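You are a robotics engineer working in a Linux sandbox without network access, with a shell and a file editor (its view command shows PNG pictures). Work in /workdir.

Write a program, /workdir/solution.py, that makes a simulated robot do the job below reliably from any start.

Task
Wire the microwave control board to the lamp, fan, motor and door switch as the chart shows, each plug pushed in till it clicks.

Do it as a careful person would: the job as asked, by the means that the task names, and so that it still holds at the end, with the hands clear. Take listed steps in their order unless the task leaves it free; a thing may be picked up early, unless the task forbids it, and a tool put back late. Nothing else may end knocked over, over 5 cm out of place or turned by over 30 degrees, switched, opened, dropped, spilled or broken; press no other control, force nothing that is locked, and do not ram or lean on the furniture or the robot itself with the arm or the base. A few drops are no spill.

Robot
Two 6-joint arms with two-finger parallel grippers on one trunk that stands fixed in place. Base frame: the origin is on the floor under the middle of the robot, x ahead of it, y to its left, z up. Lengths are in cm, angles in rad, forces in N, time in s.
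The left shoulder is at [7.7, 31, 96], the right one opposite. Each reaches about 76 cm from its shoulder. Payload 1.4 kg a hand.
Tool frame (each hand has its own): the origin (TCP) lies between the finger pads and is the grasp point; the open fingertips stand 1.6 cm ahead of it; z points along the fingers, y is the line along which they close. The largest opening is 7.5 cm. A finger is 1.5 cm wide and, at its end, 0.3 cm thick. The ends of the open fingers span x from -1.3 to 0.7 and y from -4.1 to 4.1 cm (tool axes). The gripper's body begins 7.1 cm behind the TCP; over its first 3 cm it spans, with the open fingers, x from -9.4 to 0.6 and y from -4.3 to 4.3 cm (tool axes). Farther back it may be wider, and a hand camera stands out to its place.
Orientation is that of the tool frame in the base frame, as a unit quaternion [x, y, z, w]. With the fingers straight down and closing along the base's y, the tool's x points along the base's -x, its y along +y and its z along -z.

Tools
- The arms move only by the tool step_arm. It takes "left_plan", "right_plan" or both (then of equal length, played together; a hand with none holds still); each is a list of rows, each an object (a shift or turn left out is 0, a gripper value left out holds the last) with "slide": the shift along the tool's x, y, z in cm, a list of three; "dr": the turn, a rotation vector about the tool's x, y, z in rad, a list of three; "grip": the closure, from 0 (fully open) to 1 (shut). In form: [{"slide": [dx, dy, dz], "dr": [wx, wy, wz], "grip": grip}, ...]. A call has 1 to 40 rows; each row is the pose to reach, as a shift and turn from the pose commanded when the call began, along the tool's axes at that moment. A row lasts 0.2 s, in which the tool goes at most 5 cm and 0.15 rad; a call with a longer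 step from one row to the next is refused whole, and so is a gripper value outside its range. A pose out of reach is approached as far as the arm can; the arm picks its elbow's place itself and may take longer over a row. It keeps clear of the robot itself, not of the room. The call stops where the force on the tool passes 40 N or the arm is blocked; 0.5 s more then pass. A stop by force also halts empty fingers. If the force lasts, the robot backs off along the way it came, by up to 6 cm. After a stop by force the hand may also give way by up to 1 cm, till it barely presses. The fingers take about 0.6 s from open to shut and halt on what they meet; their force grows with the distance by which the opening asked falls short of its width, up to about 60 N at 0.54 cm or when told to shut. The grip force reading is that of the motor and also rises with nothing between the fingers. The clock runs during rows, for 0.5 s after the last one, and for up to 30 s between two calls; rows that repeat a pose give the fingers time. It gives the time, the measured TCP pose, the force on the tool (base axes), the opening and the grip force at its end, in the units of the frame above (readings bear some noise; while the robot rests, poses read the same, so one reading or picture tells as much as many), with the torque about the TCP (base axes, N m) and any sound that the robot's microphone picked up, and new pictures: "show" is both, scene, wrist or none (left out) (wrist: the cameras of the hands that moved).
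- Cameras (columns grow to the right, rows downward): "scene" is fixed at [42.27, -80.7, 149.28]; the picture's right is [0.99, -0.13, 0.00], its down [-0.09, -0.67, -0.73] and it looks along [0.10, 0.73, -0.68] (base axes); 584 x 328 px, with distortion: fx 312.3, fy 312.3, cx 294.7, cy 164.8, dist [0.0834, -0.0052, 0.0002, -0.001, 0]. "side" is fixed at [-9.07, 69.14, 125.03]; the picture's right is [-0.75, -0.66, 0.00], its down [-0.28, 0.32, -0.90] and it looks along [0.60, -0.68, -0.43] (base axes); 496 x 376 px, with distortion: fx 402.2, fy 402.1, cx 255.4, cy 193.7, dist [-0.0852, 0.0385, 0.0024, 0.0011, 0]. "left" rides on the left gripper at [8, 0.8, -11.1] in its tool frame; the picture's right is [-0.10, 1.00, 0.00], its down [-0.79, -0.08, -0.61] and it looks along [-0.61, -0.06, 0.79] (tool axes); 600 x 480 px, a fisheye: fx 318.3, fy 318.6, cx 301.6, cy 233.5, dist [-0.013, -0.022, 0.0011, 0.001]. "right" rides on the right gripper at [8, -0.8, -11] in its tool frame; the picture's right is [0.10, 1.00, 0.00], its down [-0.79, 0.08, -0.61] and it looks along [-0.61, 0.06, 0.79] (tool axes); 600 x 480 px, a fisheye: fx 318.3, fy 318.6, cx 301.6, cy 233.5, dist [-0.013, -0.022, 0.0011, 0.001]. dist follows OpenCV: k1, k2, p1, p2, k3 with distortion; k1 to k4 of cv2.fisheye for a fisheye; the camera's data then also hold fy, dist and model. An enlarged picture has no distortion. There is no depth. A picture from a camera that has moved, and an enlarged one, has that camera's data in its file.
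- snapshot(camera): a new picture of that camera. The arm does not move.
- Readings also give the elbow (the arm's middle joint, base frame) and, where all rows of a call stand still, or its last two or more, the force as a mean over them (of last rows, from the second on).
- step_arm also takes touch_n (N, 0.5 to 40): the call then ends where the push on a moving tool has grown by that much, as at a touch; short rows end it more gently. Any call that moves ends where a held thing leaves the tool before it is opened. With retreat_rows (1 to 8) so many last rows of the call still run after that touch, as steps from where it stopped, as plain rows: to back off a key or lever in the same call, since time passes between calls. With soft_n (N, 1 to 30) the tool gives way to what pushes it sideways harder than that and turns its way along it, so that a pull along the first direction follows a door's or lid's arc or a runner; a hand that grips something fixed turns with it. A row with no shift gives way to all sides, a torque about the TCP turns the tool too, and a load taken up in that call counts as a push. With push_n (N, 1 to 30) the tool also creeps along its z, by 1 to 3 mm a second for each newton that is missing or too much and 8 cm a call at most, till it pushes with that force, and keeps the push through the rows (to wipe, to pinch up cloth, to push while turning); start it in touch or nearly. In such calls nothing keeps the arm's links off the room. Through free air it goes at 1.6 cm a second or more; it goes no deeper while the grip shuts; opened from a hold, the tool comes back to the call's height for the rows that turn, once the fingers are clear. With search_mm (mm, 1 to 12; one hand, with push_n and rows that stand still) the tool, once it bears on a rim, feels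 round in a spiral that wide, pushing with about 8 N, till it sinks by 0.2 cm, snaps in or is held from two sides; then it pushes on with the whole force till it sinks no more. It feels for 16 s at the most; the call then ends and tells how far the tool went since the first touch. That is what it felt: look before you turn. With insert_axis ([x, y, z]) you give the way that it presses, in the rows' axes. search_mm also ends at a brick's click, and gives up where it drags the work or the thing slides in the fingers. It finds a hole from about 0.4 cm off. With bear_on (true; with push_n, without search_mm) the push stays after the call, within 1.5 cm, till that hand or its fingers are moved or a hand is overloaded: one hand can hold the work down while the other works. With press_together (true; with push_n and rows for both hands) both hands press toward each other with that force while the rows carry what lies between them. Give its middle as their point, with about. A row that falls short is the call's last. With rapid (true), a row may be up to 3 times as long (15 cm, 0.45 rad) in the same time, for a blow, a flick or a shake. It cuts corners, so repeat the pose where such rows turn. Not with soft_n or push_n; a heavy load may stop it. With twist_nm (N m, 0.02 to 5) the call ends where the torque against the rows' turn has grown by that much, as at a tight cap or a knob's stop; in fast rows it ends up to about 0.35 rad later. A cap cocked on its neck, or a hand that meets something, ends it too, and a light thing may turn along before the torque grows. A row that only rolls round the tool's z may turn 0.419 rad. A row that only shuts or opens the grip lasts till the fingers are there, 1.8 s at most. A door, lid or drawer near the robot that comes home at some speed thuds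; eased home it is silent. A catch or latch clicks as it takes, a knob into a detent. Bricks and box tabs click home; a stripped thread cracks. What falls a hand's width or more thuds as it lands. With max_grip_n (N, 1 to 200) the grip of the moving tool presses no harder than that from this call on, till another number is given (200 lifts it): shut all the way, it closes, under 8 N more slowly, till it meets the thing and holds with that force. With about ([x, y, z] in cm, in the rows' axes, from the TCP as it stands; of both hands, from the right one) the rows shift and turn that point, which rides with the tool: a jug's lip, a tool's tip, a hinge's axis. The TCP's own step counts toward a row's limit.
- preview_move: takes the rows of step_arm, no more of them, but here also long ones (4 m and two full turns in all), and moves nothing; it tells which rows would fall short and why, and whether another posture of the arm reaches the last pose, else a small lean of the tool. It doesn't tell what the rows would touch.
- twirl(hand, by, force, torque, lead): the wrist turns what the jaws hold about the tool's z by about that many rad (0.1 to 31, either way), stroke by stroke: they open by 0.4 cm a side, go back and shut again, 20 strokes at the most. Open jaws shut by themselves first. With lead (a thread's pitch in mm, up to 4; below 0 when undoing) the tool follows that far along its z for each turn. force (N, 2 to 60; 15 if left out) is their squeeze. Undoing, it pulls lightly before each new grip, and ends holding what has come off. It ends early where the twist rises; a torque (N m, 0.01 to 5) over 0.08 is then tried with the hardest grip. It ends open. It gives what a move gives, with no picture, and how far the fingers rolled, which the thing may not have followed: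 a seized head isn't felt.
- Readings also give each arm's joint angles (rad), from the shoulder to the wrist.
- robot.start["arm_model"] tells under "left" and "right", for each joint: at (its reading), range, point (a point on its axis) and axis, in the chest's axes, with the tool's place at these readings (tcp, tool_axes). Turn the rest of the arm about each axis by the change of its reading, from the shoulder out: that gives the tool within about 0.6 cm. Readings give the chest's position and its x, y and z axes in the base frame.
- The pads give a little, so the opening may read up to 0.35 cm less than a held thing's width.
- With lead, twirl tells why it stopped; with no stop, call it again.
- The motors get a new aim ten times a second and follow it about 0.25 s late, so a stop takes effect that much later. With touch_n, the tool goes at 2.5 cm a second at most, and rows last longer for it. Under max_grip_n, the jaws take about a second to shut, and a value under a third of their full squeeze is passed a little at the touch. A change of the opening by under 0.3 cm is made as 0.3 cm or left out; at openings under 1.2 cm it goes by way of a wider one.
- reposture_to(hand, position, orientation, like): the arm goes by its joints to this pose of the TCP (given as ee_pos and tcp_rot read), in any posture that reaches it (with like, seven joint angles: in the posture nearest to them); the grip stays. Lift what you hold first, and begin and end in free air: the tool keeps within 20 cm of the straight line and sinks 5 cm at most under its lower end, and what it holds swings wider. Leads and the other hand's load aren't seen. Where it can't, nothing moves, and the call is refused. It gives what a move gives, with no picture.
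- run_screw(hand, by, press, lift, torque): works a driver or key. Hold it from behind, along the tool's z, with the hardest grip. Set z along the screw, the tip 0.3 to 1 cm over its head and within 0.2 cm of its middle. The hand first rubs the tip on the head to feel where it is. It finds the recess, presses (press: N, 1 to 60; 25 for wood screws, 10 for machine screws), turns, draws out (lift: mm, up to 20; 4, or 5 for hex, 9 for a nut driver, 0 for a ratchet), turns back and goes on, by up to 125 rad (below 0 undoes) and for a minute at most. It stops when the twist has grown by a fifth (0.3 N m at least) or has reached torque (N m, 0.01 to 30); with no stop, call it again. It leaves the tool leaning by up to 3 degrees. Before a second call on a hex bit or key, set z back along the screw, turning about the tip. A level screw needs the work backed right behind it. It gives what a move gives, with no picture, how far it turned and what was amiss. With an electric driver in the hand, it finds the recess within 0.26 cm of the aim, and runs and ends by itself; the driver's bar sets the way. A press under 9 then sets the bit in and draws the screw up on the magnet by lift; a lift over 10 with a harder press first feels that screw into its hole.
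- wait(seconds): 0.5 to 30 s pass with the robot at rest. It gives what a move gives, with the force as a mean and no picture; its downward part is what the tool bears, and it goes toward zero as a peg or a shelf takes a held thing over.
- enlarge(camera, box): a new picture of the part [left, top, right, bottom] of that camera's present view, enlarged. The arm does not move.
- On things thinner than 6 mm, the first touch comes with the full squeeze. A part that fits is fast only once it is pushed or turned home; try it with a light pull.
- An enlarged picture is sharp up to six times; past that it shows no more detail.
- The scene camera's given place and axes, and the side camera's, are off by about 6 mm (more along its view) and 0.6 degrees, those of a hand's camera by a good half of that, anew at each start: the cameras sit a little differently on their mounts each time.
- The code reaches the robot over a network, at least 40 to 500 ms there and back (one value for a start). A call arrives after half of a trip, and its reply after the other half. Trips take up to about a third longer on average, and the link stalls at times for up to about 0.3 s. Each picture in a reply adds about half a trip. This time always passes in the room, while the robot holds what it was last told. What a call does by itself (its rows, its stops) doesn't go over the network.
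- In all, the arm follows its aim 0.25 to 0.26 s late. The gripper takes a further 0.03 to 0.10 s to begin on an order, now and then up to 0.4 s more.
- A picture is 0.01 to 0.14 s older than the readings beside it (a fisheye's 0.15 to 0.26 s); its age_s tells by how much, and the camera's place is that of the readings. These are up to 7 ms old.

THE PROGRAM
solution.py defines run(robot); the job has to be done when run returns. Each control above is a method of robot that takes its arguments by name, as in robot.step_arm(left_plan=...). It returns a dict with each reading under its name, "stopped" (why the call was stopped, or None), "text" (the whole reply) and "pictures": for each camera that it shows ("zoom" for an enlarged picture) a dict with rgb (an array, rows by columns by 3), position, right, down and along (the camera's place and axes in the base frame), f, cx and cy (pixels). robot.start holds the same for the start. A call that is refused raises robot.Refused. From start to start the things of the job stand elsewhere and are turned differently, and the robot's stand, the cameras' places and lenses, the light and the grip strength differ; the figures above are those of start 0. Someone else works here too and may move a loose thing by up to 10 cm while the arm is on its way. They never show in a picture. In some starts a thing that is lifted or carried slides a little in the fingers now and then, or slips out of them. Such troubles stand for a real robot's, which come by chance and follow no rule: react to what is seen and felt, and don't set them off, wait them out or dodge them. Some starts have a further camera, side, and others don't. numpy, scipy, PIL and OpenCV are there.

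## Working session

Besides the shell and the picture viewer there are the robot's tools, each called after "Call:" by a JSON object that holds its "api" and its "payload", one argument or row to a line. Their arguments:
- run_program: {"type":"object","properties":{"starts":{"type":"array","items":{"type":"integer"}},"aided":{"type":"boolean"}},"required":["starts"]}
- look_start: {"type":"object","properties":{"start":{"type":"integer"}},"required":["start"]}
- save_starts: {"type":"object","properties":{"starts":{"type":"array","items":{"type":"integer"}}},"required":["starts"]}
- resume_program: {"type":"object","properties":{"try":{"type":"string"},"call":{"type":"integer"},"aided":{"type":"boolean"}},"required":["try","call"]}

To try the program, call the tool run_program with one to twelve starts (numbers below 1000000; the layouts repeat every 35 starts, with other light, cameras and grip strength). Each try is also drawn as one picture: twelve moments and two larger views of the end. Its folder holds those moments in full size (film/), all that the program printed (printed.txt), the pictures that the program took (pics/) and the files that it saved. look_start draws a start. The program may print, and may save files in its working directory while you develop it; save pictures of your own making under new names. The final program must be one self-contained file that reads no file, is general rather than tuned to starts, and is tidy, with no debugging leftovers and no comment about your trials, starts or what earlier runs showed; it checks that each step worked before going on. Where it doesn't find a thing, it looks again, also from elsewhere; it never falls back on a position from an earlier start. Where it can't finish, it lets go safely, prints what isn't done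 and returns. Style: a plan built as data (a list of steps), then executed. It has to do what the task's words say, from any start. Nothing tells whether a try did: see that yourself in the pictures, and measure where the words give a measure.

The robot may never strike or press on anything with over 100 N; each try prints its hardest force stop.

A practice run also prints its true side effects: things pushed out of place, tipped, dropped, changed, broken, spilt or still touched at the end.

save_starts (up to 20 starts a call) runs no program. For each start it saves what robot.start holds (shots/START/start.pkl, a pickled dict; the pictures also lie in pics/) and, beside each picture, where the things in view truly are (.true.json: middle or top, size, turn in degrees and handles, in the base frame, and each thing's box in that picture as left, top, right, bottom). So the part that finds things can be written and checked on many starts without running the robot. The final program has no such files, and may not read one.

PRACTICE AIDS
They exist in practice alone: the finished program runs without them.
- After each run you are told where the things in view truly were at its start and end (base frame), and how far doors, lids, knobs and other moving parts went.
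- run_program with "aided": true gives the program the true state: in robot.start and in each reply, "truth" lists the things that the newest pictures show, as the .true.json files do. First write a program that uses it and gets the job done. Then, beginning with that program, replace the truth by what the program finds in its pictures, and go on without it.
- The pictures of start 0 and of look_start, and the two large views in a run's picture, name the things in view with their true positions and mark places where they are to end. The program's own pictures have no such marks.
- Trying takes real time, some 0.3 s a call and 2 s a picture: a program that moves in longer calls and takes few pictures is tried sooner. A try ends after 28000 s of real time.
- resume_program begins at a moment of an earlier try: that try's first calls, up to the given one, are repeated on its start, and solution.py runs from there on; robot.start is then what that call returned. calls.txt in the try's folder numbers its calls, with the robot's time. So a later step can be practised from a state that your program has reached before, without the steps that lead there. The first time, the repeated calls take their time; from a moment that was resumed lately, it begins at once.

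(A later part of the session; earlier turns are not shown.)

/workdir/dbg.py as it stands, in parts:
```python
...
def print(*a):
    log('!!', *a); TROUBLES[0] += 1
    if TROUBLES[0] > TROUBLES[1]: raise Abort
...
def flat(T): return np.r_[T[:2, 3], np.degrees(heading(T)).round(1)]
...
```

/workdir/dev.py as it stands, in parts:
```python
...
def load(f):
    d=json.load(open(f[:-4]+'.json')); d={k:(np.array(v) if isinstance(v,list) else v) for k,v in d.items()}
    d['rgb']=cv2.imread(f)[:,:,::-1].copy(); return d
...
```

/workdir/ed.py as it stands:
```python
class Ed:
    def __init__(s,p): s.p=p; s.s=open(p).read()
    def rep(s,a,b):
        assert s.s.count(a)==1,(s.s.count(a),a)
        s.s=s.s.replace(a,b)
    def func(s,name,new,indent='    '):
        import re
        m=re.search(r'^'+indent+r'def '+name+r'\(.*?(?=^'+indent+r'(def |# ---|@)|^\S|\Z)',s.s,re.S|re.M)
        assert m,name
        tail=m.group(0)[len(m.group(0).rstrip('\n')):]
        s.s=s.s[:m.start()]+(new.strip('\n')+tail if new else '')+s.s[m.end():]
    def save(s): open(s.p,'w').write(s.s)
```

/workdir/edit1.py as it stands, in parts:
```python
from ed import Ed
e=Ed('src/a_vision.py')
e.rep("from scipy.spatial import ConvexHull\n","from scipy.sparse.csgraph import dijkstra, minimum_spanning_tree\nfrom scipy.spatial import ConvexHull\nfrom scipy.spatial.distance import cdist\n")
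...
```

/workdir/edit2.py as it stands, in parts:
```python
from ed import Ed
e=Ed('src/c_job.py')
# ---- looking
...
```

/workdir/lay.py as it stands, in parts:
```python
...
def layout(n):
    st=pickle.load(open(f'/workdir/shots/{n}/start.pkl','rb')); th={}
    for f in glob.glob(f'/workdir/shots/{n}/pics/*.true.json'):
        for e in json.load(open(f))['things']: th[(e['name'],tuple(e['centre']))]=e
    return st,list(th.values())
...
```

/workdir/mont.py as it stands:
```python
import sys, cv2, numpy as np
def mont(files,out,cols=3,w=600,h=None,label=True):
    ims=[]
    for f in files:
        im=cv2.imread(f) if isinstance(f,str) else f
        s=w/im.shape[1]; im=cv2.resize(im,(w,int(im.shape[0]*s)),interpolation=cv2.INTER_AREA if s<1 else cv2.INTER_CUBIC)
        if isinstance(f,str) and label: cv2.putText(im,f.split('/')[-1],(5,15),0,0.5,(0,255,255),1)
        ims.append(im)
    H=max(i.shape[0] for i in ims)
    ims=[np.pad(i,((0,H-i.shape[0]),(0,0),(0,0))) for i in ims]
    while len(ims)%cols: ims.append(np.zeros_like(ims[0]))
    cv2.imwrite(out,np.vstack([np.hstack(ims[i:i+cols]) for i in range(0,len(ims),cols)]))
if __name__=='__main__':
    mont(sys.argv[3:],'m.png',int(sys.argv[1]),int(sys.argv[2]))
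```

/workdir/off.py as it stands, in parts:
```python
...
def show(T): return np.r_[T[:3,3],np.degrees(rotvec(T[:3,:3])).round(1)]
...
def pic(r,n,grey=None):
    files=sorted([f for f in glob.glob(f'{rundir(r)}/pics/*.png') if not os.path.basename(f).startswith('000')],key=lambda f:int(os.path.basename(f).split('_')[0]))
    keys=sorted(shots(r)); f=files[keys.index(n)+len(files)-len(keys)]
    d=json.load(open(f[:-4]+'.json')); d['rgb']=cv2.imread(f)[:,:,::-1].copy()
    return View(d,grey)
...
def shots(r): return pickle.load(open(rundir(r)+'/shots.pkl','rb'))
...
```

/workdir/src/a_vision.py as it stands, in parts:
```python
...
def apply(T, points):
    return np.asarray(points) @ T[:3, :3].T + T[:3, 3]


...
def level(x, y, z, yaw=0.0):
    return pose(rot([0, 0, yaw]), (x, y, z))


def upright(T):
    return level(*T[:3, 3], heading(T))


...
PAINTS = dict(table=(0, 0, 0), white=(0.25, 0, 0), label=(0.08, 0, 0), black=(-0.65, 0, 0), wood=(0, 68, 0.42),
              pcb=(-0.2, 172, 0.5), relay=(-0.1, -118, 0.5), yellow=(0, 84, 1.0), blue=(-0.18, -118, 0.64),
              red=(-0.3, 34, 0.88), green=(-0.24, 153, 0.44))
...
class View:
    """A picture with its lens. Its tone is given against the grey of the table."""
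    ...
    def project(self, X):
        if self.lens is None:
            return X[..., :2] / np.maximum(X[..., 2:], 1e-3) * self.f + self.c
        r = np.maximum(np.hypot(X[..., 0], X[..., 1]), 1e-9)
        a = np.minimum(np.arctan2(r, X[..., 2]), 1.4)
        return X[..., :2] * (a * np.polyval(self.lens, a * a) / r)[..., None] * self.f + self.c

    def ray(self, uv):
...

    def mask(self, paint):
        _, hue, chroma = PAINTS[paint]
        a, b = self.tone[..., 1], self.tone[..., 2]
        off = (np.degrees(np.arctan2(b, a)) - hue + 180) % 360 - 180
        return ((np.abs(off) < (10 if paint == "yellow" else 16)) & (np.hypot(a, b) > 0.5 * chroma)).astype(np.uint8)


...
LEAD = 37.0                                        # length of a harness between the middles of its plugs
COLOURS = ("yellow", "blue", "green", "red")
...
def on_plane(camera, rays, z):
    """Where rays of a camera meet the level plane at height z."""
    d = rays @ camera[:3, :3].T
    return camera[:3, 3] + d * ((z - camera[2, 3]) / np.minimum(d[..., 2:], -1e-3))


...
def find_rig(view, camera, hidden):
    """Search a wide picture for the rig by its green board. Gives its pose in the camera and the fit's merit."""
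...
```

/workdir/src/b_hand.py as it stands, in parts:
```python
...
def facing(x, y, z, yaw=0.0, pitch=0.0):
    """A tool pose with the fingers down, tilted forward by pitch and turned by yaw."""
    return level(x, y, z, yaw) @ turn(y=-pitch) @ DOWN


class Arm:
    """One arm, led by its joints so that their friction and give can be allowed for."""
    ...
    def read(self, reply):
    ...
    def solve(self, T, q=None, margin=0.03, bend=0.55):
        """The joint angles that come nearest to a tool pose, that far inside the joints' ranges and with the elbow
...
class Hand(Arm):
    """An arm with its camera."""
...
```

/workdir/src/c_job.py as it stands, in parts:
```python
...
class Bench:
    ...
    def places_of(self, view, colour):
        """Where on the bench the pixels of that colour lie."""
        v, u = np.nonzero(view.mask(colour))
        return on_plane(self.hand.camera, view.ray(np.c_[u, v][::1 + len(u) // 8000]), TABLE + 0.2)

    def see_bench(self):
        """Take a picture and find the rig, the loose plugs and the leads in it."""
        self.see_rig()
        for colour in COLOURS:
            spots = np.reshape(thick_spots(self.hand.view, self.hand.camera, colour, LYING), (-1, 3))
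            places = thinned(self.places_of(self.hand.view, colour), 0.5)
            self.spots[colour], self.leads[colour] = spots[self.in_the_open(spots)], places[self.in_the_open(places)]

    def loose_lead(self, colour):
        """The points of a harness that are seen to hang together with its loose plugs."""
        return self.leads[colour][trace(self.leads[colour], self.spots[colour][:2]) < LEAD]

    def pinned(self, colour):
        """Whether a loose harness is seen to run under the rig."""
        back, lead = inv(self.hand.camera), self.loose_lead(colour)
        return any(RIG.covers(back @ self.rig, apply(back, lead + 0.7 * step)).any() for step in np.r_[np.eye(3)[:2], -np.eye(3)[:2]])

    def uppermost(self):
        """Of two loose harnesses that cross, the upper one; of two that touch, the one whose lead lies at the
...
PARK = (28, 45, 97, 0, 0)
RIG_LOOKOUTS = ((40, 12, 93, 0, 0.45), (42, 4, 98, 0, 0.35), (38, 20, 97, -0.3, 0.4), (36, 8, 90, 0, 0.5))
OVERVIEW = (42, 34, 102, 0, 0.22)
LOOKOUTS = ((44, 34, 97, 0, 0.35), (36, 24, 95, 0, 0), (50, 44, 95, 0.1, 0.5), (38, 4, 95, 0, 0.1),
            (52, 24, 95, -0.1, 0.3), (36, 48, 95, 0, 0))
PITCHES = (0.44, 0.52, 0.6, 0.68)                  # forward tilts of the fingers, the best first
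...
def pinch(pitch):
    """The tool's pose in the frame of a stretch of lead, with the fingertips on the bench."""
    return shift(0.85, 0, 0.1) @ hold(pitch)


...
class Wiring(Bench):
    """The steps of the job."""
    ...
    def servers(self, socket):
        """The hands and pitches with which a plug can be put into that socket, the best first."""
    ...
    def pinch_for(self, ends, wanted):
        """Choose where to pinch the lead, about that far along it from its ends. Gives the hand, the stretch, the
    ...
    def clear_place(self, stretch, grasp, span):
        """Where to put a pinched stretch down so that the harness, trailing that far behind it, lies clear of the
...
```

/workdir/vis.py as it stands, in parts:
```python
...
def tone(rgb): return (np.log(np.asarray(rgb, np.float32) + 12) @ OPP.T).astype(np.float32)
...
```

```bash
cd /workdir && cat > names.py <<'EOF'
# crude lint: undefined globals, undefined self./hand. attributes, unused functions/constants
import ast, builtins, glob, re, symtable
src=''.join(open(f).read() for f in sorted(glob.glob('/workdir/src/[a-d]_*.py')))
src='\n'.join(l for l in src.split('\n') if not l.endswith('#D'))
top=symtable.symtable(src,'s','exec'); defined={s.get_name() for s in top.get_symbols() if s.is_assigned() or s.is_imported() or s.is_namespace()}
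def walk(t):
    for s in t.get_symbols():
        if s.is_global() and s.is_referenced() and s.get_name() not in defined and not hasattr(builtins,s.get_name()): print('undefined',s.get_name(),'in',t.get_name())
        if t.get_type()=='function' and s.is_local() and not s.is_referenced() and not s.get_name().startswith(('_','.')) and s.get_name()!='self' and not any(s.get_name() in [x.get_name() for x in c.get_symbols()] or c.has_children() for c in t.get_children()): print('unused local',s.get_name(),'in',t.get_name())
    for c in t.get_children(): walk(c)
walk(top)
tree=ast.parse(src); attrs=set(); used=set()
for n in ast.walk(tree):
    if isinstance(n,ast.FunctionDef): attrs.add(n.name)
    if isinstance(n,ast.Attribute):
        if isinstance(n.ctx,ast.Store): attrs.add(n.attr)
        elif isinstance(n.value,ast.Name) and n.value.id in('self','hand','job','view','model'): used.add(n.attr)
print('attrs undefined',used-attrs)
for name in sorted(defined|attrs):
    if len(re.findall(r'\b'+name+r'\b',src))<2 and not name.startswith('__'): print('used once',name)
print('long lines',[i+1 for i,l in enumerate(src.split('\n')) if len(l)>130], 'lines', src.count('\n'))
EOF
python3 names.py
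cat > reach.py <<'EOF'
exec(open('off.py').read())
class R: start=pickle.load(open('shots/0/start.pkl','rb')); Refused=RuntimeError
A=Arm(R,'left')
if __name__=='__main__':
    for p in [OVERVIEW,PARK,*RIG_LOOKOUTS,*LOOKOUTS,(34,14,85,0,0),(34,24,85,0,0),(34,6,85,0,0),(46,2,93,0,.15),(46,50,93,0,.15),(30,2,93,0,.15),(30,50,93,0,.15)]:
        q,m=A.solve(facing(*p)); print(p,q,round(m,2))
EOF
python3 reach.py; python3 - <<'EOF'
import json,glob
print(json.load(open(glob.glob('/workdir/shots/0/pics/*scene*.true.json')[0])))
EOF
```

```text
unused local ball in block
unused local middle in block
unused local half in block
unused local T in misses
unused local image in best_pose
unused local roll in find_plug
unused local count in find_rig
unused local x in find_rig
unused local y in find_rig
unused local grip in play
unused local origin in play
unused local robot in __init__
unused local view in uppermost
unused local merit in refine_rig
unused local finger in hand_balls
unused local own in suits
unused local hands in servers
unused local wanted in pinch_for
unused local sockets in pinch_for
unused local goal in hoist
unused local behind in hoist
attrs undefined set()
long lines [756, 967, 1021, 1041, 1065, 1223] lines 1402
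(42, 34, 102, 0, 0.22) [-0.11  0.33  1.26  1.33  1.55 -0.11] 0.0
(28, 45, 97, 0, 0) [-0.52  0.12  1.74  1.28  1.57 -0.52] 0.0
(40, 12, 93, 0, 0.45) [0.53 0.23 1.78 0.74 1.79 0.49] 0.0
(42, 4, 98, 0, 0.35) [0.65 0.57 1.09 1.2  1.78 0.62] 0.0
(38, 20, 97, -0.3, 0.4) [0.3  0.04 1.83 0.87 1.57 0.  ] 0.0
(36, 8, 90, 0, 0.5) [0.7  0.2  1.94 0.6  1.89 0.64] 0.0
(44, 34, 97, 0, 0.35) [-0.11  0.26  1.56  0.97  1.53 -0.1 ] 0.0
(36, 24, 95, 0, 0) [0.17 0.3  1.6  1.24 1.57 0.17] 0.0
(50, 44, 95, 0.1, 0.5) [-0.33  0.45  1.42  0.78  1.46 -0.2 ] 0.0
(38, 4, 95, 0, 0.1) [0.64 0.63 1.09 1.33 1.63 0.64] 0.0
(52, 24, 95, -0.1, 0.3) [0.13 0.67 1.04 1.13 1.58 0.03] 0.0
(36, 48, 95, 0, 0) [-0.48  0.46  1.38  1.3   1.57 -0.48] 0.0
(34, 14, 85, 0, 0) [0.46 0.44 1.81 0.89 1.57 0.46] 0.0
(34, 24, 85, 0, 0) [0.18 0.34 1.97 0.84 1.57 0.18] 0.0
(34, 6, 85, 0, 0) [0.64 0.59 1.58 0.97 1.57 0.64] 0.0
(46, 2, 93, 0, 0.15) [0.59 0.98 0.55 1.51 1.66 0.6 ] 1.81
(46, 50, 93, 0, 0.15) [-0.45  0.77  0.95  1.29  1.51 -0.44] 0.0
(30, 2, 93, 0, 0.15) [0.83 0.4  1.52 1.12 1.68 0.82] 0.0
(30, 50, 93, 0, 0.15) [-0.66  0.19  1.8   1.03  1.48 -0.65] 0.0
{'time_s': 0.0, 'things': [{'name': 'yellow harness lead', 'centre': [43.0, 30.6, 74.2], 'corners': [[50.2, 25.8, 74.6], [51.7, 30.4, 74.6], [37.2, 34.3, 74.2], [36.1, 30.9, 74.2]], 'top_z': 74.6, 'box': [241, 116, 279, 126]}, {'name': 'yellow harness plug', 'centre': [53.7, 29.7, 74.6], 'size': [1.5, 1.3, 3.2], 'yaw': -108.0, 'tilt': 90, 'foot_top_z': [74.0, 75.3], 'box': [279, 117, 288, 122]}, {'name': 'yellow harness plug', 'centre': [52.2, 25.2, 74.6], 'size': [1.5, 1.3, 3.2], 'yaw': -108.0, 'tilt': 90, 'foot_top_z': [74.0, 75.3], 'box': [276, 123, 286, 128]}, {'name': 'blue harness lead', 'centre': [48.6, 43.8, 74.2], 'corners': [[55.8, 39.0, 74.6], [57.3, 43.6,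 74.6], [42.8, 47.5, 74.2], [41.7, 44.1, 74.2]], 'top_z': 74.6, 'box': [253, 99, 288, 108]}, {'name': 'blue harness plug', 'centre': [59.3, 43.0, 74.6], 'size': [1.5, 1.3, 3.2], 'yaw': -108.0, 'tilt': 90, 'foot_top_z': [74.0, 75.3], 'box': [288, 100, 297, 104]}, {'name': 'blue harness plug', 'centre': [57.8, 38.4, 74.6], 'size': [1.5, 1.3, 3.2], 'yaw': -108.0, 'tilt': 90, 'foot_top_z': [74.0, 75.3], 'box': [287, 106, 295, 110]}, {'name': 'red harness lead', 'centre': [58.8, -46.8, 74.2], 'corners': [[53.5, -51.1, 74.2], [67.5, -45.7, 74.6], [65.6, -41.3, 74.6], [52.1, -47.7, 74.2]], 'top_z': 74.6, 'box': [312, 269, 373, 318]}, {'name': 'red harness plug', 'centre': [67.5, -40.5, 74.6], 'size': [1.5, 1.3, 3.2], 'yaw': -67.0, 'tilt': 90, 'foot_top_z': [74.0, 75.3], 'box': [358, 261, 372, 272]}, {'name': 'red harness plug', 'centre': [69.4, -44.9, 74.6], 'size': [1.5, 1.3, 3.2], 'yaw': -67.0, 'tilt': 90, 'foot_top_z': [74.0, 75.3], 'box': [371, 276, 385, 288]}, {'name': 'green harness lead', 'centre': [46.0, -31.3, 74.2], 'corners': [[53.9, -35.0, 74.6], [54.7, -30.2, 74.6], [39.8, -28.5, 74.2], [39.3, -32.1, 74.2]], 'top_z': 74.6, 'box': [254, 237, 311, 255]}, {'name': 'green harness plug', 'centre': [56.8, -30.5, 74.6], 'size': [1.5, 1.3, 3.2], 'yaw': -99.0, 'tilt': 90, 'foot_top_z': [74.0, 75.3], 'box': [310, 234, 324, 242]}, {'name': 'green harness plug', 'centre': [56.0, -35.3, 74.6], 'size': [1.5, 1.3, 3.2], 'yaw': -99.0, 'tilt': 90, 'foot_top_z': [74.0, 75.3], 'box': [311, 249, 325, 257]}]}
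```

```bash
cd /workdir && cat > t1.py <<'EOF'
exec(open('reach.py').read().split("if __name__")[0])
import time
def things(n):
    out=[]
    for f in sorted(glob.glob(f'/workdir/shots/{n}/pics/*.true.json')):
        for t in json.load(open(f))['things']:
            if not any(t['name']==o['name'] and norm(np.subtract(t['centre'],o['centre']))<0.3 for o in out): out.append(t)
    return out
def job_for(n):
    class R2: start=pickle.load(open(f'shots/{n}/start.pkl','rb')); Refused=RuntimeError
    j=Wiring(R2); th=things(n); r=[t for t in th if 'rig' in t['name']][0]
    j.rig=level(*r['centre'][:2],74,np.radians(r['yaw']+90)); return j,th
if __name__=='__main__':
  for n in range(35):
    j,th=job_for(n); t=time.time(); row=[]
    for s in range(8):
        try: sv=j.servers(s); row.append(' '.join(f'{h.side[0]}{PITCHES.index(p)}' for h,p in sv[:2]))
        except Trouble: row.append('NONE')
    print(n,flat(j.rig),' | '.join(row),round(time.time()-t,1))
EOF
python3 t1.py
```

```text
Traceback (most recent call last):
  File "/workdir/t1.py", line 15, in <module>
    j,th=job_for(n); t=time.time(); row=[]
         ~~~~~~~^^^
  File "/workdir/t1.py", line 11, in job_for
    j=Wiring(R2); th=things(n); r=[t for t in th if 'rig' in t['name']][0]
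                                  ~~~~~~~~~~~~~~~~~~~~~~~~~~~~~~~~~~~~~^^^
IndexError: list index out of range
```

```bash
cd /workdir && python3 - <<'EOF'
import json,glob
for f in sorted(glob.glob('/workdir/shots/0/pics/*.true.json')):
    print(f,[t['name'] for t in json.load(open(f))['things']])
EOF
sed -n 1,25p maps.py; grep -o '"name": "[^"]*"' -h shots/*/pics/*.true.json | sort | uniq -c
```

```text
/workdir/shots/0/pics/000_left.true.json ['yellow harness lead', 'yellow harness plug', 'yellow harness plug', 'blue harness lead', 'blue harness plug', 'blue harness plug', 'red harness lead', 'red harness plug', 'red harness plug', 'green harness lead', 'green harness plug', 'green harness plug']
/workdir/shots/0/pics/000_right.true.json ['yellow harness lead', 'yellow harness plug', 'yellow harness plug', 'blue harness lead', 'blue harness plug', 'blue harness plug', 'red harness lead', 'red harness plug', 'red harness plug', 'green harness lead', 'green harness plug', 'green harness plug']
/workdir/shots/0/pics/000_scene.true.json ['yellow harness lead', 'yellow harness plug', 'yellow harness plug', 'blue harness lead', 'blue harness plug', 'blue harness plug', 'red harness lead', 'red harness plug', 'red harness plug', 'green harness lead', 'green harness plug', 'green harness plug']
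/workdir/shots/0/pics/000_side.true.json ['yellow harness lead', 'yellow harness plug', 'yellow harness plug', 'blue harness lead', 'blue harness plug', 'blue harness plug', 'red harness lead', 'red harness plug', 'red harness plug', 'green harness lead', 'green harness plug', 'green harness plug']
import json,glob,numpy as np,cv2,sys
cols=dict(yellow=(0,200,230),blue=(255,100,0),red=(0,0,255),green=(0,160,0))
ims=[]
starts=[int(a) for a in sys.argv[1:]] or range(35)
for s in starts:
    T={}
    for f in glob.glob(f'shots/{s}/pics/*.true.json'):
        for t in json.load(open(f))['things']: T[(t['name'],tuple(t['centre']))]=t
    k=2.6
    im=np.full((int(56*k),int(124*k),3),255,np.uint8)
    P=lambda p:(int((62-p[1])*k*16),int((84-p[0])*k*16))
    for (n,c),t in T.items():
        if 'rig' in n:
            a=np.radians(t['yaw']); u=np.array([np.cos(a),np.sin(a)]); v=np.array([-u[1],u[0]])
            cv2.polylines(im,[np.array([P(np.array(c[:2])+u*23.5*i+v*5.75*j) for i,j in((1,1),(1,-1),(-1,-1),(-1,1))])],True,(0,0,0),1,cv2.LINE_AA,4)
        elif 'lead' in n: cv2.polylines(im,[np.array([P(p) for p in t['corners']])],True,cols[n.split()[0]],1,cv2.LINE_AA,4)
        elif 'plug' in n: cv2.circle(im,P(c),40,cols[n.split()[0]],-1,cv2.LINE_AA,4)
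    cv2.putText(im,str(s),(3,14),0,0.5,(0,0,0),1); im[-1]=0; im[:,-1]=0
    ims.append(im)
while len(ims)%5: ims.append(np.zeros_like(ims[0]))
cv2.imwrite('m.png',np.vstack([np.hstack(ims[i:i+5]) for i in range(0,len(ims),5)]))
    140 "name": "blue harness lead"
    280 "name": "blue harness plug"
    140 "name": "green harness lead"
    280 "name": "green harness plug"
    140 "name": "red harness lead"
    280 "name": "red harness plug"
     68 "name": "test rig"
      4 "name": "wiring chart"
    140 "name": "yellow harness lead"
    280 "name": "yellow harness plug"
```

```bash
cd /workdir && cat > t2.py <<'EOF'
exec(open('t1.py').read().rsplit("if __name__",1)[0])
for n in range(35):
    class R2: start=pickle.load(open(f'shots/{n}/start.pkl','rb')); Refused=RuntimeError
    j=Wiring(R2); r=[t for t in things(n) if 'rig' in t['name']]
    if r: j.rig=level(*r[0]['centre'][:2],74,np.radians(r[0]['yaw']+90))
    else:
        v=View(R2.start['pictures']['scene']); T,m=find_rig(v,v.given,None)
        if T is None: print(n,'none'); continue
        j.rig=upright(v.given@T); j.rig[2,3]=74
    row=[]
    for s in range(8):
        try: sv=j.servers(s); row.append(' '.join(f'{h.side[0]}{PITCHES.index(p)}' for h,p in sv[:2]))
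        except Trouble: row.append('NONE')
    print(n,'T' if r else round(m,2),flat(j.rig),' | '.join(row))
EOF
python3 t2.py
```

```text
0 0.91 [50.52 -4.86 -7.8 ] l0 l1 | l0 l1 | l0 r0 | r0 l0 | r0 l0 | r0 l0 | r0 r1 | r0 r1
1 T [55.3 -8.6 -9. ] l0 l1 | l0 l1 | r0 l0 | r0 l0 | r0 r1 | r0 r1 | r0 r1 | r0 r1
2 0.58 [54.42 -2.07 -3.  ] l0 l1 | l0 l1 | l0 r0 | l0 r0 | r0 l0 | r0 l0 | r0 r1 | r0 r1
3 T [51.6  3.7  1. ] l0 l1 | l0 l1 | l0 r0 | l0 r0 | l0 r0 | r0 l0 | r0 r1 | r0 r1
4 0.56 [53.84 -1.43 16.6 ] l0 l1 | l0 r0 | l0 r0 | r0 l0 | r0 r1 | r0 r1 | r0 r1 | r0 r1
5 0.58 [59.34  9.26  1.9 ] l0 l1 | l0 l1 | l0 l1 | l0 l1 | l0 l1 | l0 l1 | r0 r1 | r0 r1
6 0.3 [55.23  7.51 37.4 ] l0 l1 | l0 r0 | l0 r0 | l0 r0 | r0 l1 | r0 r1 | r0 r1 | r1 r2
7 T [51.6  3.4  5. ] l0 l1 | l0 l1 | l0 r0 | l0 r0 | l0 r0 | r0 l0 | r0 r1 | r0 r1
8 0.26 [ 56.86  -5.3  -32.6 ] l1 l2 | l0 l1 | l0 l1 | l0 l1 | r0 l0 | r0 l0 | r0 l0 | r0 r1
9 T [51.8 -8.  -9. ] l0 l1 | l0 r0 | r0 l0 | r0 l0 | r0 l0 | r0 r1 | r0 r1 | r0 r1
10 T [52.6  2.3  3. ] l0 l1 | l0 l1 | l0 r0 | l0 r0 | l0 r0 | r0 l0 | r0 r1 | r0 r1
11 T [52.8  1.  -9. ] l0 l1 | l0 l1 | l0 l1 | l0 r0 | l0 r0 | r0 l0 | r0 l0 | r0 r1
12 T [53.4  5.5  4. ] l0 l1 | l0 l1 | l0 l1 | l0 r0 | l0 r0 | r0 l0 | r0 r1 | r0 r1
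13 0.8 [51.89  8.36 -6.2 ] l0 l1 | l0 l1 | l0 l1 | l0 l1 | l0 r0 | l0 r0 | r0 l0 | r0 l0
14 T [54.8  2.1  7. ] l0 l1 | l0 l1 | l0 r0 | l0 r0 | r0 l0 | r0 l0 | r0 r1 | r0 r1
15 T [55.9  6.9 -5. ] l0 l1 | l0 l1 | l0 l1 | l0 l1 | l0 l1 | l0 r0 | r0 l0 | r0 r1
16 0.58 [52.36 -9.58 12.6 ] l0 r0 | l0 r0 | r0 l0 | r0 r1 | r0 r1 | r0 r1 | r0 r1 | r0 r1
17 0.6 [52.11  6.61 -4.4 ] l0 l1 | l0 l1 | l0 l1 | l0 l1 | l0 r0 | l0 r0 | r0 l0 | r0 r1
18 0.86 [54.33  1.32 -9.  ] l0 l1 | l0 l1 | l0 l1 | l0 r0 | l0 r0 | r0 l0 | r0 r1 | r0 r1
19 T [ 54.3   0.8 -12. ] l0 l1 | l0 l1 | l0 l1 | l0 r0 | l0 r0 | r0 l0 | r0 l0 | r0 r1
20 0.28 [60.89  9.18 17.4 ] l0 l1 | l0 l1 | l0 l1 | l0 l1 | l0 l1 | r1 l2 | r1 r2 | r0 r1
21 0.6 [ 58.84   6.07 -10.3 ] l0 l1 | l0 l1 | l0 l1 | l0 l1 | l0 l1 | l0 r0 | r0 l0 | r0 r1
22 0.92 [52.68 -5.63 -1.2 ] l0 l1 | l0 r0 | l0 r0 | r0 l0 | r0 l0 | r0 r1 | r0 r1 | r0 r1
23 0.32 [ 65.07  -8.04 -35.8 ] NONE | NONE | NONE | l3 | l3 | r1 r2 | r0 r1 | r0 r1
24 T [50.3  2.4  0. ] l0 l1 | l0 l1 | l0 r0 | l0 r0 | l0 r0 | r0 l0 | r0 l0 | r0 r1
25 T [53.7  3.   8. ] l0 l1 | l0 l1 | l0 r0 | l0 r0 | l0 r0 | r0 l0 | r0 r1 | r0 r1
26 0.45 [60.86  8.35 -3.6 ] l0 l1 | l0 l1 | l0 l1 | l0 l1 | l0 l1 | l0 l1 | r0 r1 | r0 r1
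27 0.77 [54.16 -6.83  9.2 ] l0 l1 | l0 r0 | r0 l0 | r0 l0 | r0 r1 | r0 r1 | r0 r1 | r0 r1
28 T [56.4 13.1  7. ] l0 l1 | l0 l1 | l0 l1 | l0 l1 | l0 l1 | l0 l1 | r0 l0 | r0 r1
29 T [56.2 -2.4 -1. ] l0 l1 | l0 l1 | l0 r0 | r0 l0 | r0 l0 | r0 r1 | r0 r1 | r0 r1
30 0.52 [ 55.87   1.76 -10.2 ] l0 l1 | l0 l1 | l0 l1 | l0 l1 | l0 r0 | r0 l0 | r0 r1 | r0 r1
31 0.57 [53.02  3.12  0.7 ] l0 l1 | l0 l1 | l0 l1 | l0 r0 | l0 r0 | r0 l0 | r0 r1 | r0 r1
32 T [ 53.2  -7.6 -10. ] l0 l1 | l0 l1 | r0 l0 | r0 l0 | r0 l0 | r0 r1 | r0 r1 | r0 r1
33 T [54.   6.8 10. ] l0 l1 | l0 l1 | l0 l1 | l0 r0 | l0 r0 | r0 l0 | r0 r1 | r0 r1
34 T [53.4  2.9  8. ] l0 l1 | l0 l1 | l0 r0 | l0 r0 | r0 l0 | r0 l0 | r0 r1 | r0 r1
```

```bash
cd /workdir && cat > t3.py <<'EOF'
exec(open('reach.py').read().split("if __name__")[0])
import time
from mont import mont
def bench2(r,n):
    r='/workdir/runs/'+r; s=shots(r)[n]; j=Wiring(R); h=j.hand=j.hands[s['side']]
    h.mount=s['mount']; h.width=s['width']; h.reading=s['camera']@inv(s['mount'])
    j.rig=s['rig']; j.held=s['held']; j.filled=s['filled']; j.colour=s['colour']; h.view=pic(r,n)
    h.look=lambda:h.view; h.zoom=lambda *a,**k:h.view
    return j
def mark(j,im,P,c,rad=1):
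    for u in j.hand.view.project(apply(inv(j.hand.camera),np.reshape(P,(-1,3)))): cv2.circle(im,tuple(np.round(u*2).astype(int)),rad,c,-1)
if __name__=='__main__':
  ims=[]
  for a in sys.argv[1:]:
    r,n=a.split(':'); j=bench2(r,int(n)); t=time.time(); j.see_bench(); t1=time.time()-t
    im=cv2.resize(j.hand.view.rgb[:,:,::-1],None,fx=2,fy=2)
    print('##',a,j.hand.side,flat(j.rig),round(t1,1),{c:(len(j.spots[c]),len(j.leads[c]),len(j.loose_lead(c)),j.pinned(c)) for c in COLOURS})
    for c in COLOURS: mark(j,im,j.loose_lead(c),(255,255,255)); mark(j,im,j.spots[c],(0,0,0),4)
    up=j.uppermost(); print(' upper',up)
    for c in [c for c in COLOURS if c==up or j.pinned(c)]:
        j.colour=c; t=time.time(); plugs=j.spots[c][:2]
        try:
            hand,stretch,grasp,along=j.pinch_for(plugs,LEAD/2); t1=time.time()-t; h0=j.hand; j.hand=hand
            goal,behind=j.clear_place(stretch,grasp,max(along,LEAD-along)-1.3); j.hand=h0
            print(' hoist',c,hand.side,flat(stretch),show(grasp@inv(pinch(0)))[3:],round(along,1),'->',flat(goal),behind,round(t1,1),round(time.time()-t,1))
            mark(j,im,stretch[:3,3],(255,0,255),6); mark(j,im,goal[:3,3]+np.outer(np.arange(18),behind),(255,0,255),3)
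        except Trouble as e: print(' trouble',c,e,round(time.time()-t,1)); j.hand=h0
    ims.append(im)
  mont(ims,'m.png',2,800)
EOF
python3 - <<'EOF'
exec(open('/workdir/off.py').read())
for r in ('024_start13','024_start25','024_start16','024_start27','024_start3','024_start7'):
    S=shots('/workdir/runs/'+r)
    print(r,[(k,s['side'][0],s['camera'][:3,3].round().astype(int).tolist()) for k,s in S.items() if s['camera'][2,3]>103 and s['rig'] is not None][:8])
EOF
```

```text
024_start13 [(9, 'r', [31, -36, 116]), (10, 'r', [31, -36, 116]), (11, 'r', [31, -36, 116]), (12, 'r', [31, -36, 116]), (13, 'r', [31, -36, 116]), (31, 'r', [42, -9, 105]), (32, 'r', [42, -9, 105]), (34, 'r', [46, -35, 105])]
024_start25 [(7, 'l', [28, 35, 116]), (8, 'l', [28, 35, 116]), (9, 'l', [28, 35, 116]), (10, 'l', [28, 35, 116]), (11, 'l', [28, 35, 116])]
024_start16 []
024_start27 []
024_start3 []
024_start7 []
```

```bash
cd /workdir && python3 t3.py 024_start13:9 024_start25:7 023_start3:15 023_start3:38 023_start25:18 023_start11:252
```

```text
## 024_start13:9 right [54.11  7.01 -8.  ] 2.8 {'yellow': (2, 50, 50, False), 'blue': (1, 47, 47, False), 'green': (2, 65, 56, False), 'red': (2, 57, 55, False)}
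 upper None
## 024_start25:7 left [55.36  3.34  9.6 ] 2.9 {'yellow': (2, 50, 48, False), 'blue': (2, 57, 57, False), 'green': (2, 50, 50, False), 'red': (2, 47, 47, False)}
 upper None
## 023_start3:15 left [52.68  3.65  1.6 ] 0.1 {'yellow': (2, 210, 164, False), 'blue': (2, 157, 156, False), 'green': (0, 5, 0, False), 'red': (0, 47, 0, False)}
 upper blue
 hoist blue left [ 49.75  33.89 -57.2 ] [ 0.  -8.6  0. ] 19.9 -> [ 45.   60.  -57.2] [ 0.63 -0.77  0.  ] 0.1 0.2
## 023_start3:38 right [51.93  3.72  0.6 ] 0.1 {'yellow': (0, 42, 0, False), 'blue': (1, 25, 25, True), 'green': (2, 239, 164, False), 'red': (2, 188, 84, False)}
 upper green
 trouble blue the lead is out of reach 0.0
 trouble green the lead is out of reach 0.0
## 023_start25:18 right [54.72  2.99  7.3 ] 0.1 {'yellow': (0, 1, 0, False), 'blue': (1, 31, 31, True), 'green': (2, 153, 127, False), 'red': (2, 182, 143, False)}
 upper red
 trouble blue the lead is out of reach 0.0
 trouble red the lead is out of reach 0.0
## 023_start11:252 left [54.82  0.59 -5.9 ] 2.8 {'yellow': (0, 169, 0, False), 'blue': (0, 9, 0, False), 'green': (1, 259, 42, True), 'red': (0, 179, 0, False)}
 upper None
 trouble green the lead is out of reach 0.0
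```

View /workdir/m.png

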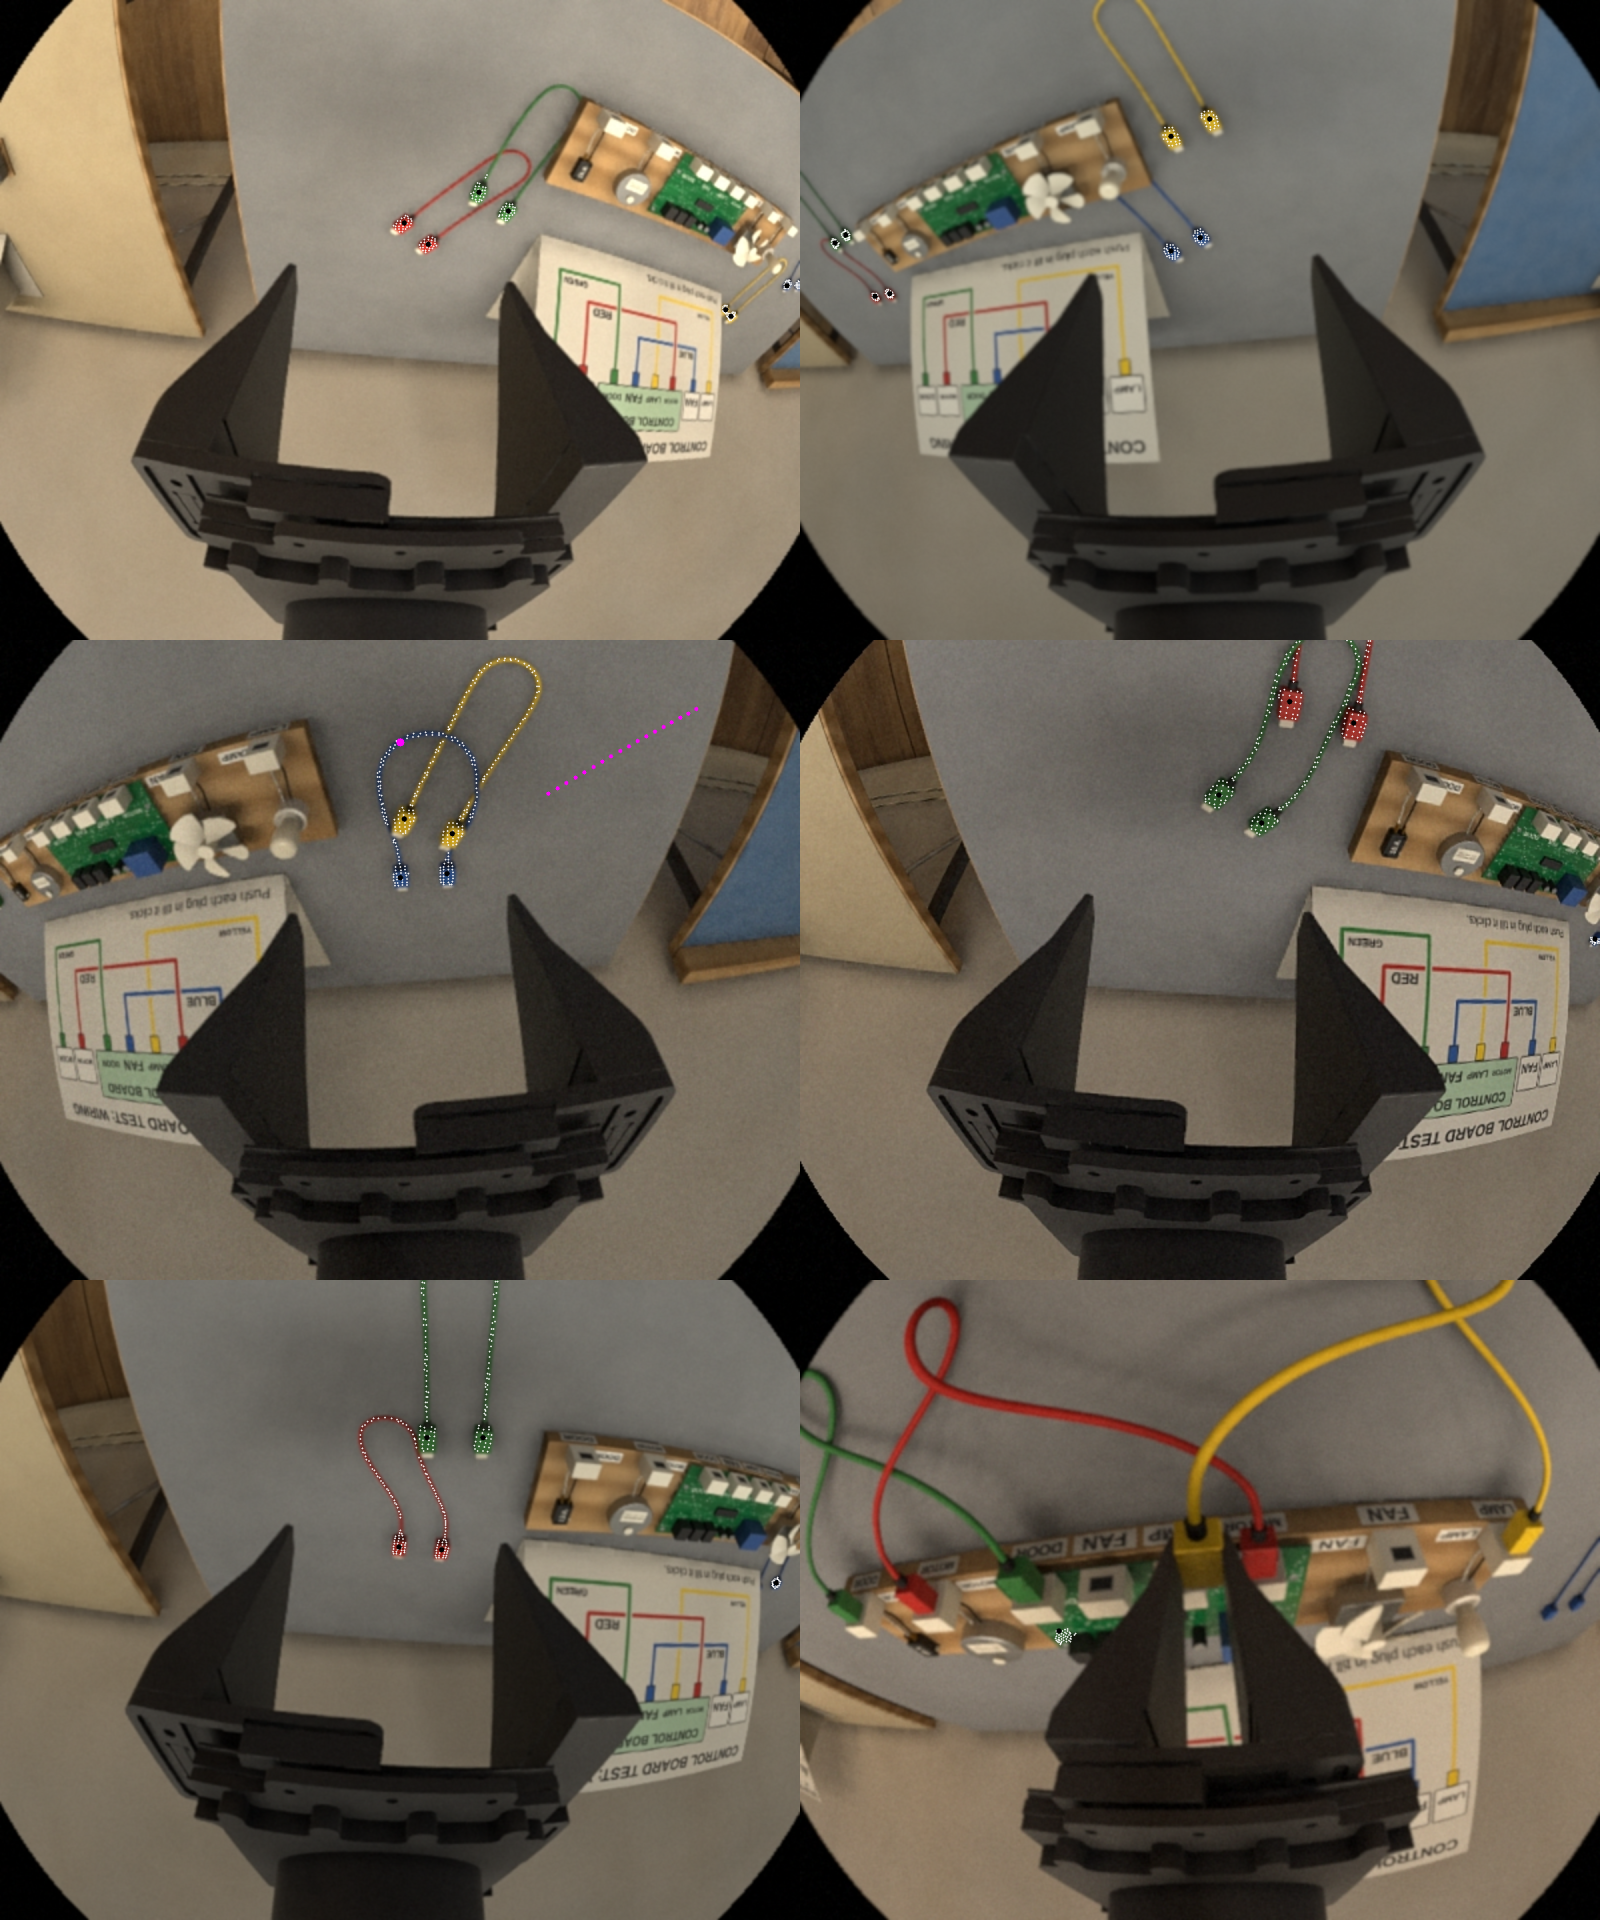

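```bash
cd /workdir && cat > t4.py <<'EOF'
exec(open('t3.py').read().rsplit("if __name__",1)[0])
for a,pts in (('024_start13:9',[(415,70),(395,90),(340,135),(365,125),(390,150)]),('024_start25:7',[(250,50),(268,25),(255,172),(282,155),(30,150)])):
    r,n=a.split(':'); j=bench2(r,int(n)); v=j.hand.view
    bg=np.dstack([cv2.medianBlur(np.clip(v.tone[...,k]*100+128,0,255).astype(np.uint8),21) for k in range(3)]).astype(float)/100-1.28
    d=v.tone-bg
    print(a,v.grey)
    for u,w in pts:
        p=d[w-6:w+7,u-6:u+7]; i=np.unravel_index(norm(p[...,1:],axis=2).argmax(),p.shape[:2]); t=v.tone[w-6:w+7,u-6:u+7][i]
        f=lambda t:(round(t[0],2),round(np.degrees(np.arctan2(t[2],t[1]))),round(np.hypot(t[1],t[2]),2))
        print('  ',(u,w),'abs',f(t),'local',f(p[i]),'bg',bg[w,u])
EOF
python3 t4.py; cat runs/024_start13/log.txt | head -20; python3 - <<'EOF'
import json,glob
for f in sorted(glob.glob('/workdir/runs/024_start13/pics/*.json'))[:14]:
    d=json.load(open(f))
    if 'true' not in f: print(f[-22:],d.get('f'),d.get('cx'),d.get('cy'))
EOF
```

```text
024_start13:9 [3.04 0.05 0.14]
   (415, 70) abs (-0.26, 161, 0.22) local (-0.24, 146, 0.22) bg [-0.03 -0.03 -0.05]
   (395, 90) abs (-0.24, 162, 0.24) local (-0.19, 147, 0.23) bg [-0.03 -0.02 -0.05]
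   (340, 135) abs (-0.23, 29, 0.43) local (-0.21, 33, 0.47) bg [-0.01 -0.02 -0.05]
   (365, 125) abs (-0.27, 30, 0.43) local (-0.19, 32, 0.46) bg [-0.1  -0.02 -0.02]
   (390, 150) abs (-0.22, 160, 0.39) local (-0.13, 154, 0.33) bg [-0.06 -0.03 -0.04]
024_start25:7 [2.9  0.02 0.1 ]
   (250, 50) abs (-0.03, 79, 0.4) local (0.01, 78, 0.44) bg [-0.03 -0.02 -0.06]
   (268, 25) abs (0.02, 80, 0.43) local (0.03, 79, 0.48) bg [-0.01 -0.02 -0.05]
   (255, 172) abs (-0.16, -108, 0.26) local (-0.11, -108, 0.2) bg [-0.05 -0.02 -0.05]
   (282, 155) abs (-0.15, -109, 0.31) local (-0.14, -109, 0.25) bg [-0.01 -0.02 -0.06]
   (30, 150) abs (0.03, -108, 0.05) local (0.01, 34, 0.02) bg [ 0.02 -0.03 -0.06]
   3 right mount [  8.12  -0.84 -11.07] [  8.41  -0.76 -10.72]
   5   no rig 0.0 0.29
   7   rig [52.52  8.3  -7.9 ] 0.0 0.7 [-2.21  4.4 ] -0.41
   9   rig [54.13  7.   -8.  ] 0.51 0.51 [-1.43  4.2 ] -0.19
  10   spot [ 62.39 -20.12  74.66] 0.99 [ 62.95 -20.24  74.54  -0.     1.1  -17.7 ]
  11   spot [ 60.08 -24.46  74.66] 0.97 [ 60.51 -24.5   74.67   0.1    3.5  -11.5 ]
  12 before [([62.0, -19.3, 74.6], -106.0, 90, [74.0, 75.3]), ([59.8, -23.7, 74.7], -100.0, 88, [74.0, 75.4])] []
  13 pinch [ 44.79 -17.93 -85.1 ] 0.15 18.10050104136809
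  16   lead 3.5 [ 44.28 -18.19 -85.1 ]
  18   lead 1.2 [ 44.26 -18.2  -85.1 ]
  20   pinched 0.2 [-0.01  0.1   0.03 -0.    0.1  -0.4 ] [ 0.9  -0.64  8.94]
  22 up 4 lag [ 0.1  -0.77  1.18] [ 1.89  1.89 -7.29] 0.17
  23 up 8 lag [-0.77 -0.6   1.78] [  3.02   2.5  -10.49] 0.17
  24 up 8 [([61.6, -18.2, 74.9], 166.0, 94, [74.0, 75.7]), ([58.0, -23.5, 74.9], -91.0, 73, [73.8, 76.0])] [([52.2, 7.4, 77.7], -96.0)]
  26 up 12 lag [-1.51 -0.21  1.67] [ 4.41  1.62 -9.18] 0.2
  27 up 16 lag [0.31 0.11 0.04] [-0.57  0.05 -1.79] 0.17
  28 up 16 [([56.0, -17.4, 75.2], 22.0, 64, [73.6, 76.7]), ([44.0, -24.3, 75.6], -123.0, 8, [73.9, 77.4])] [([52.2, 7.4, 77.6], -96.0)]
  30 up 20 lag [0.33 0.12 0.38] [-0.27  0.43 -1.98] 0.17
  31 up 20 [([51.8, -17.5, 75.5], 8.0, 42, [73.7, 77.3]), ([44.7, -23.4, 79.0], -118.0, 2, [77.3, 80.6])] [([52.2, 7.4, 77.6], -96.0)]
  33 over lag [ 0.19 -0.13  0.07] [-6.18  3.12 -2.49] 0.17
t13/pics/000_left.json 318.3 301.6 233.5
13/pics/000_right.json 318.3 301.6 233.5
13/pics/000_scene.json 427.3 294.7 164.8
t13/pics/000_side.json 469.0 255.4 193.7
13/pics/002_right.json 318.3 301.6 233.5
t13/pics/003_zoom.json 882.4 296.7 421.8
13/pics/006_right.json 318.3 301.6 233.5
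13/pics/008_right.json 318.3 301.6 233.5
13/pics/011_right.json 318.3 301.6 233.5
t13/pics/012_zoom.json 1625.9 -156.4 739.6
t13/pics/013_zoom.json 1621.9 -33.2 812.1
13/pics/014_scene.json 427.3 294.7 164.8
t13/pics/015_zoom.json 658.0 270.7 648.3
t13/pics/019_zoom.json 1227.6 278.1 644.2
```

```bash
cd /workdir && python3 - <<'EOF'
from ed import Ed
e=Ed('src/a_vision.py')
e.rep('''    def mask(self, paint):
        _, hue, chroma = PAINTS[paint]''','''    def mask(self, paint, share=0.5):
        """The pixels that have a paint's hue and that share of its chroma."""
        _, hue, chroma = PAINTS[paint]''')
e.rep("np.hypot(a, b) > 0.5 * chroma","np.hypot(a, b) > share * chroma")
e.save()
e=Ed('src/c_job.py')
e.rep('''        """Where on the bench the pixels of that colour lie."""
        v, u = np.nonzero(view.mask(colour))''','''        """Where on the bench the pixels of that colour lie. In a wide picture a lead is thin, and so pale."""
        v, u = np.nonzero(view.mask(colour, 0.5 if view.lens is None else 0.27))''')
e.save()
EOF
python3 t3.py 024_start13:9 024_start25:7 023_start3:15 023_start25:18
python3 - <<'EOF'
exec(open('/workdir/t1.py').read().rsplit("if __name__",1)[0])
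L=np.array([[np.min(np.array(t['corners'])[:,0]),np.abs(np.array(t['corners'])[:,1]).max()] for n in range(35) for t in things(n) if 'lead' in t['name']])
P=np.array([t['centre'] for n in range(35) for t in things(n) if 'plug' in t['name']])
print(np.percentile(L,(0,5,25,50,95,100),axis=0).T, np.percentile(np.abs(P[:,:2]),(0,5,25,50,75,95,100),axis=0).T)
M=Hand(R,'left').mount
for x in (36,38,40,42):
  for z in (102,104,106):
    for p in (.15,.2,.25,.3,.35):
        T=facing(x,34,z,0,p); m=A.solve(T,margin=0.06)[1]
        if m<0.05:
            C=T@M; v=Hand(R,'left').view
            near=on_plane(C,v.ray([301,3]),74)[0]; d=apply(T,[0.65,0,1.6])-C[:3,3]; far=C[0,3]+d[0]*(74-C[2,3])/d[2]
            if near<36.5: print(x,z,p,round(near,1),round(far,1))
EOF
```

```text
## 024_start13:9 right [54.11  7.01 -8.  ] 2.7 {'yellow': (2, 146, 88, False), 'blue': (1, 98, 77, False), 'green': (2, 226, 149, True), 'red': (2, 271, 187, False)}
 upper red
 hoist green right [ 45.46 -19.47 -46.3 ] [ 0.  -8.6  0. ] 18.3 -> [ 35.  -38.  -46.3] [0.86 0.51 0.  ] 0.1 0.1
 hoist red right [  54.1   -21.12 -100.2 ] [ 0.  -8.6  0. ] 21.3 -> [  47.   -32.  -100.2] [1.   0.04 0.  ] 0.1 0.2
## 024_start25:7 left [55.36  3.34  9.6 ] 2.6 {'yellow': (2, 273, 178, False), 'blue': (2, 140, 140, True), 'green': (2, 74, 66, True), 'red': (2, 155, 77, False)}
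 upper None
 hoist blue left [60.19 28.58 26.4 ] [  0.  -25.2   0. ] 18.6 -> [55.  42.  26.4] [ 0.76 -0.66  0.  ] 0.2 0.2
 trouble green the lead is out of reach 0.0
## 023_start3:15 left [52.68  3.65  1.6 ] 0.1 {'yellow': (2, 349, 211, False), 'blue': (2, 225, 176, False), 'green': (0, 59, 0, False), 'red': (0, 139, 0, False)}
 upper blue
 hoist blue left [ 51.97  32.15 -20.8 ] [  0.  -17.2   0. ] 18.8 -> [ 35.   28.  -20.8] [0.98 0.22 0.  ] 0.1 0.2
## 023_start25:18 right [54.72  2.99  7.3 ] 0.1 {'yellow': (0, 119, 0, False), 'blue': (1, 53, 50, True), 'green': (2, 215, 153, False), 'red': (2, 300, 200, False)}
 upper red
 trouble blue the lead is out of reach 0.0
 trouble red the lead is out of reach 0.0
[[26.9  30.89 36.75 43.2  54.84 58.9 ]
 [20.6  24.18 31.9  37.2  52.31 59.5 ]] [[42.5  46.8  53.27 59.65 65.   72.01 76.6 ]
 [15.6  21.09 28.48 33.65 40.05 48.4  53.6 ]]
36 102 0.15 29.3 56.6
36 102 0.2 30.7 59.0
36 102 0.25 32.0 61.5
36 102 0.3 33.4 64.3
36 102 0.35 34.8 67.4
36 104 0.15 29.4 58.2
36 104 0.2 30.9 60.7
36 104 0.25 32.4 63.4
36 104 0.3 33.8 66.4
36 104 0.35 35.3 69.8
36 106 0.2 31.2 62.5
36 106 0.25 32.7 65.4
36 106 0.3 34.3 68.6
36 106 0.35 35.9 72.1
38 102 0.15 31.3 58.6
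38 102 0.2 32.7 61.0
38 102 0.25 34.0 63.5
38 102 0.3 35.4 66.3
38 104 0.15 31.4 60.2
38 104 0.2 32.9 62.7
38 104 0.25 34.4 65.4
38 104 0.3 35.8 68.4
38 106 0.25 34.7 67.4
38 106 0.3 36.3 70.6
40 102 0.15 33.3 60.6
40 102 0.2 34.7 63.0
40 102 0.25 36.0 65.5
40 104 0.2 34.9 64.7
40 104 0.25 36.4 67.4
42 102 0.15 35.3 62.6
```

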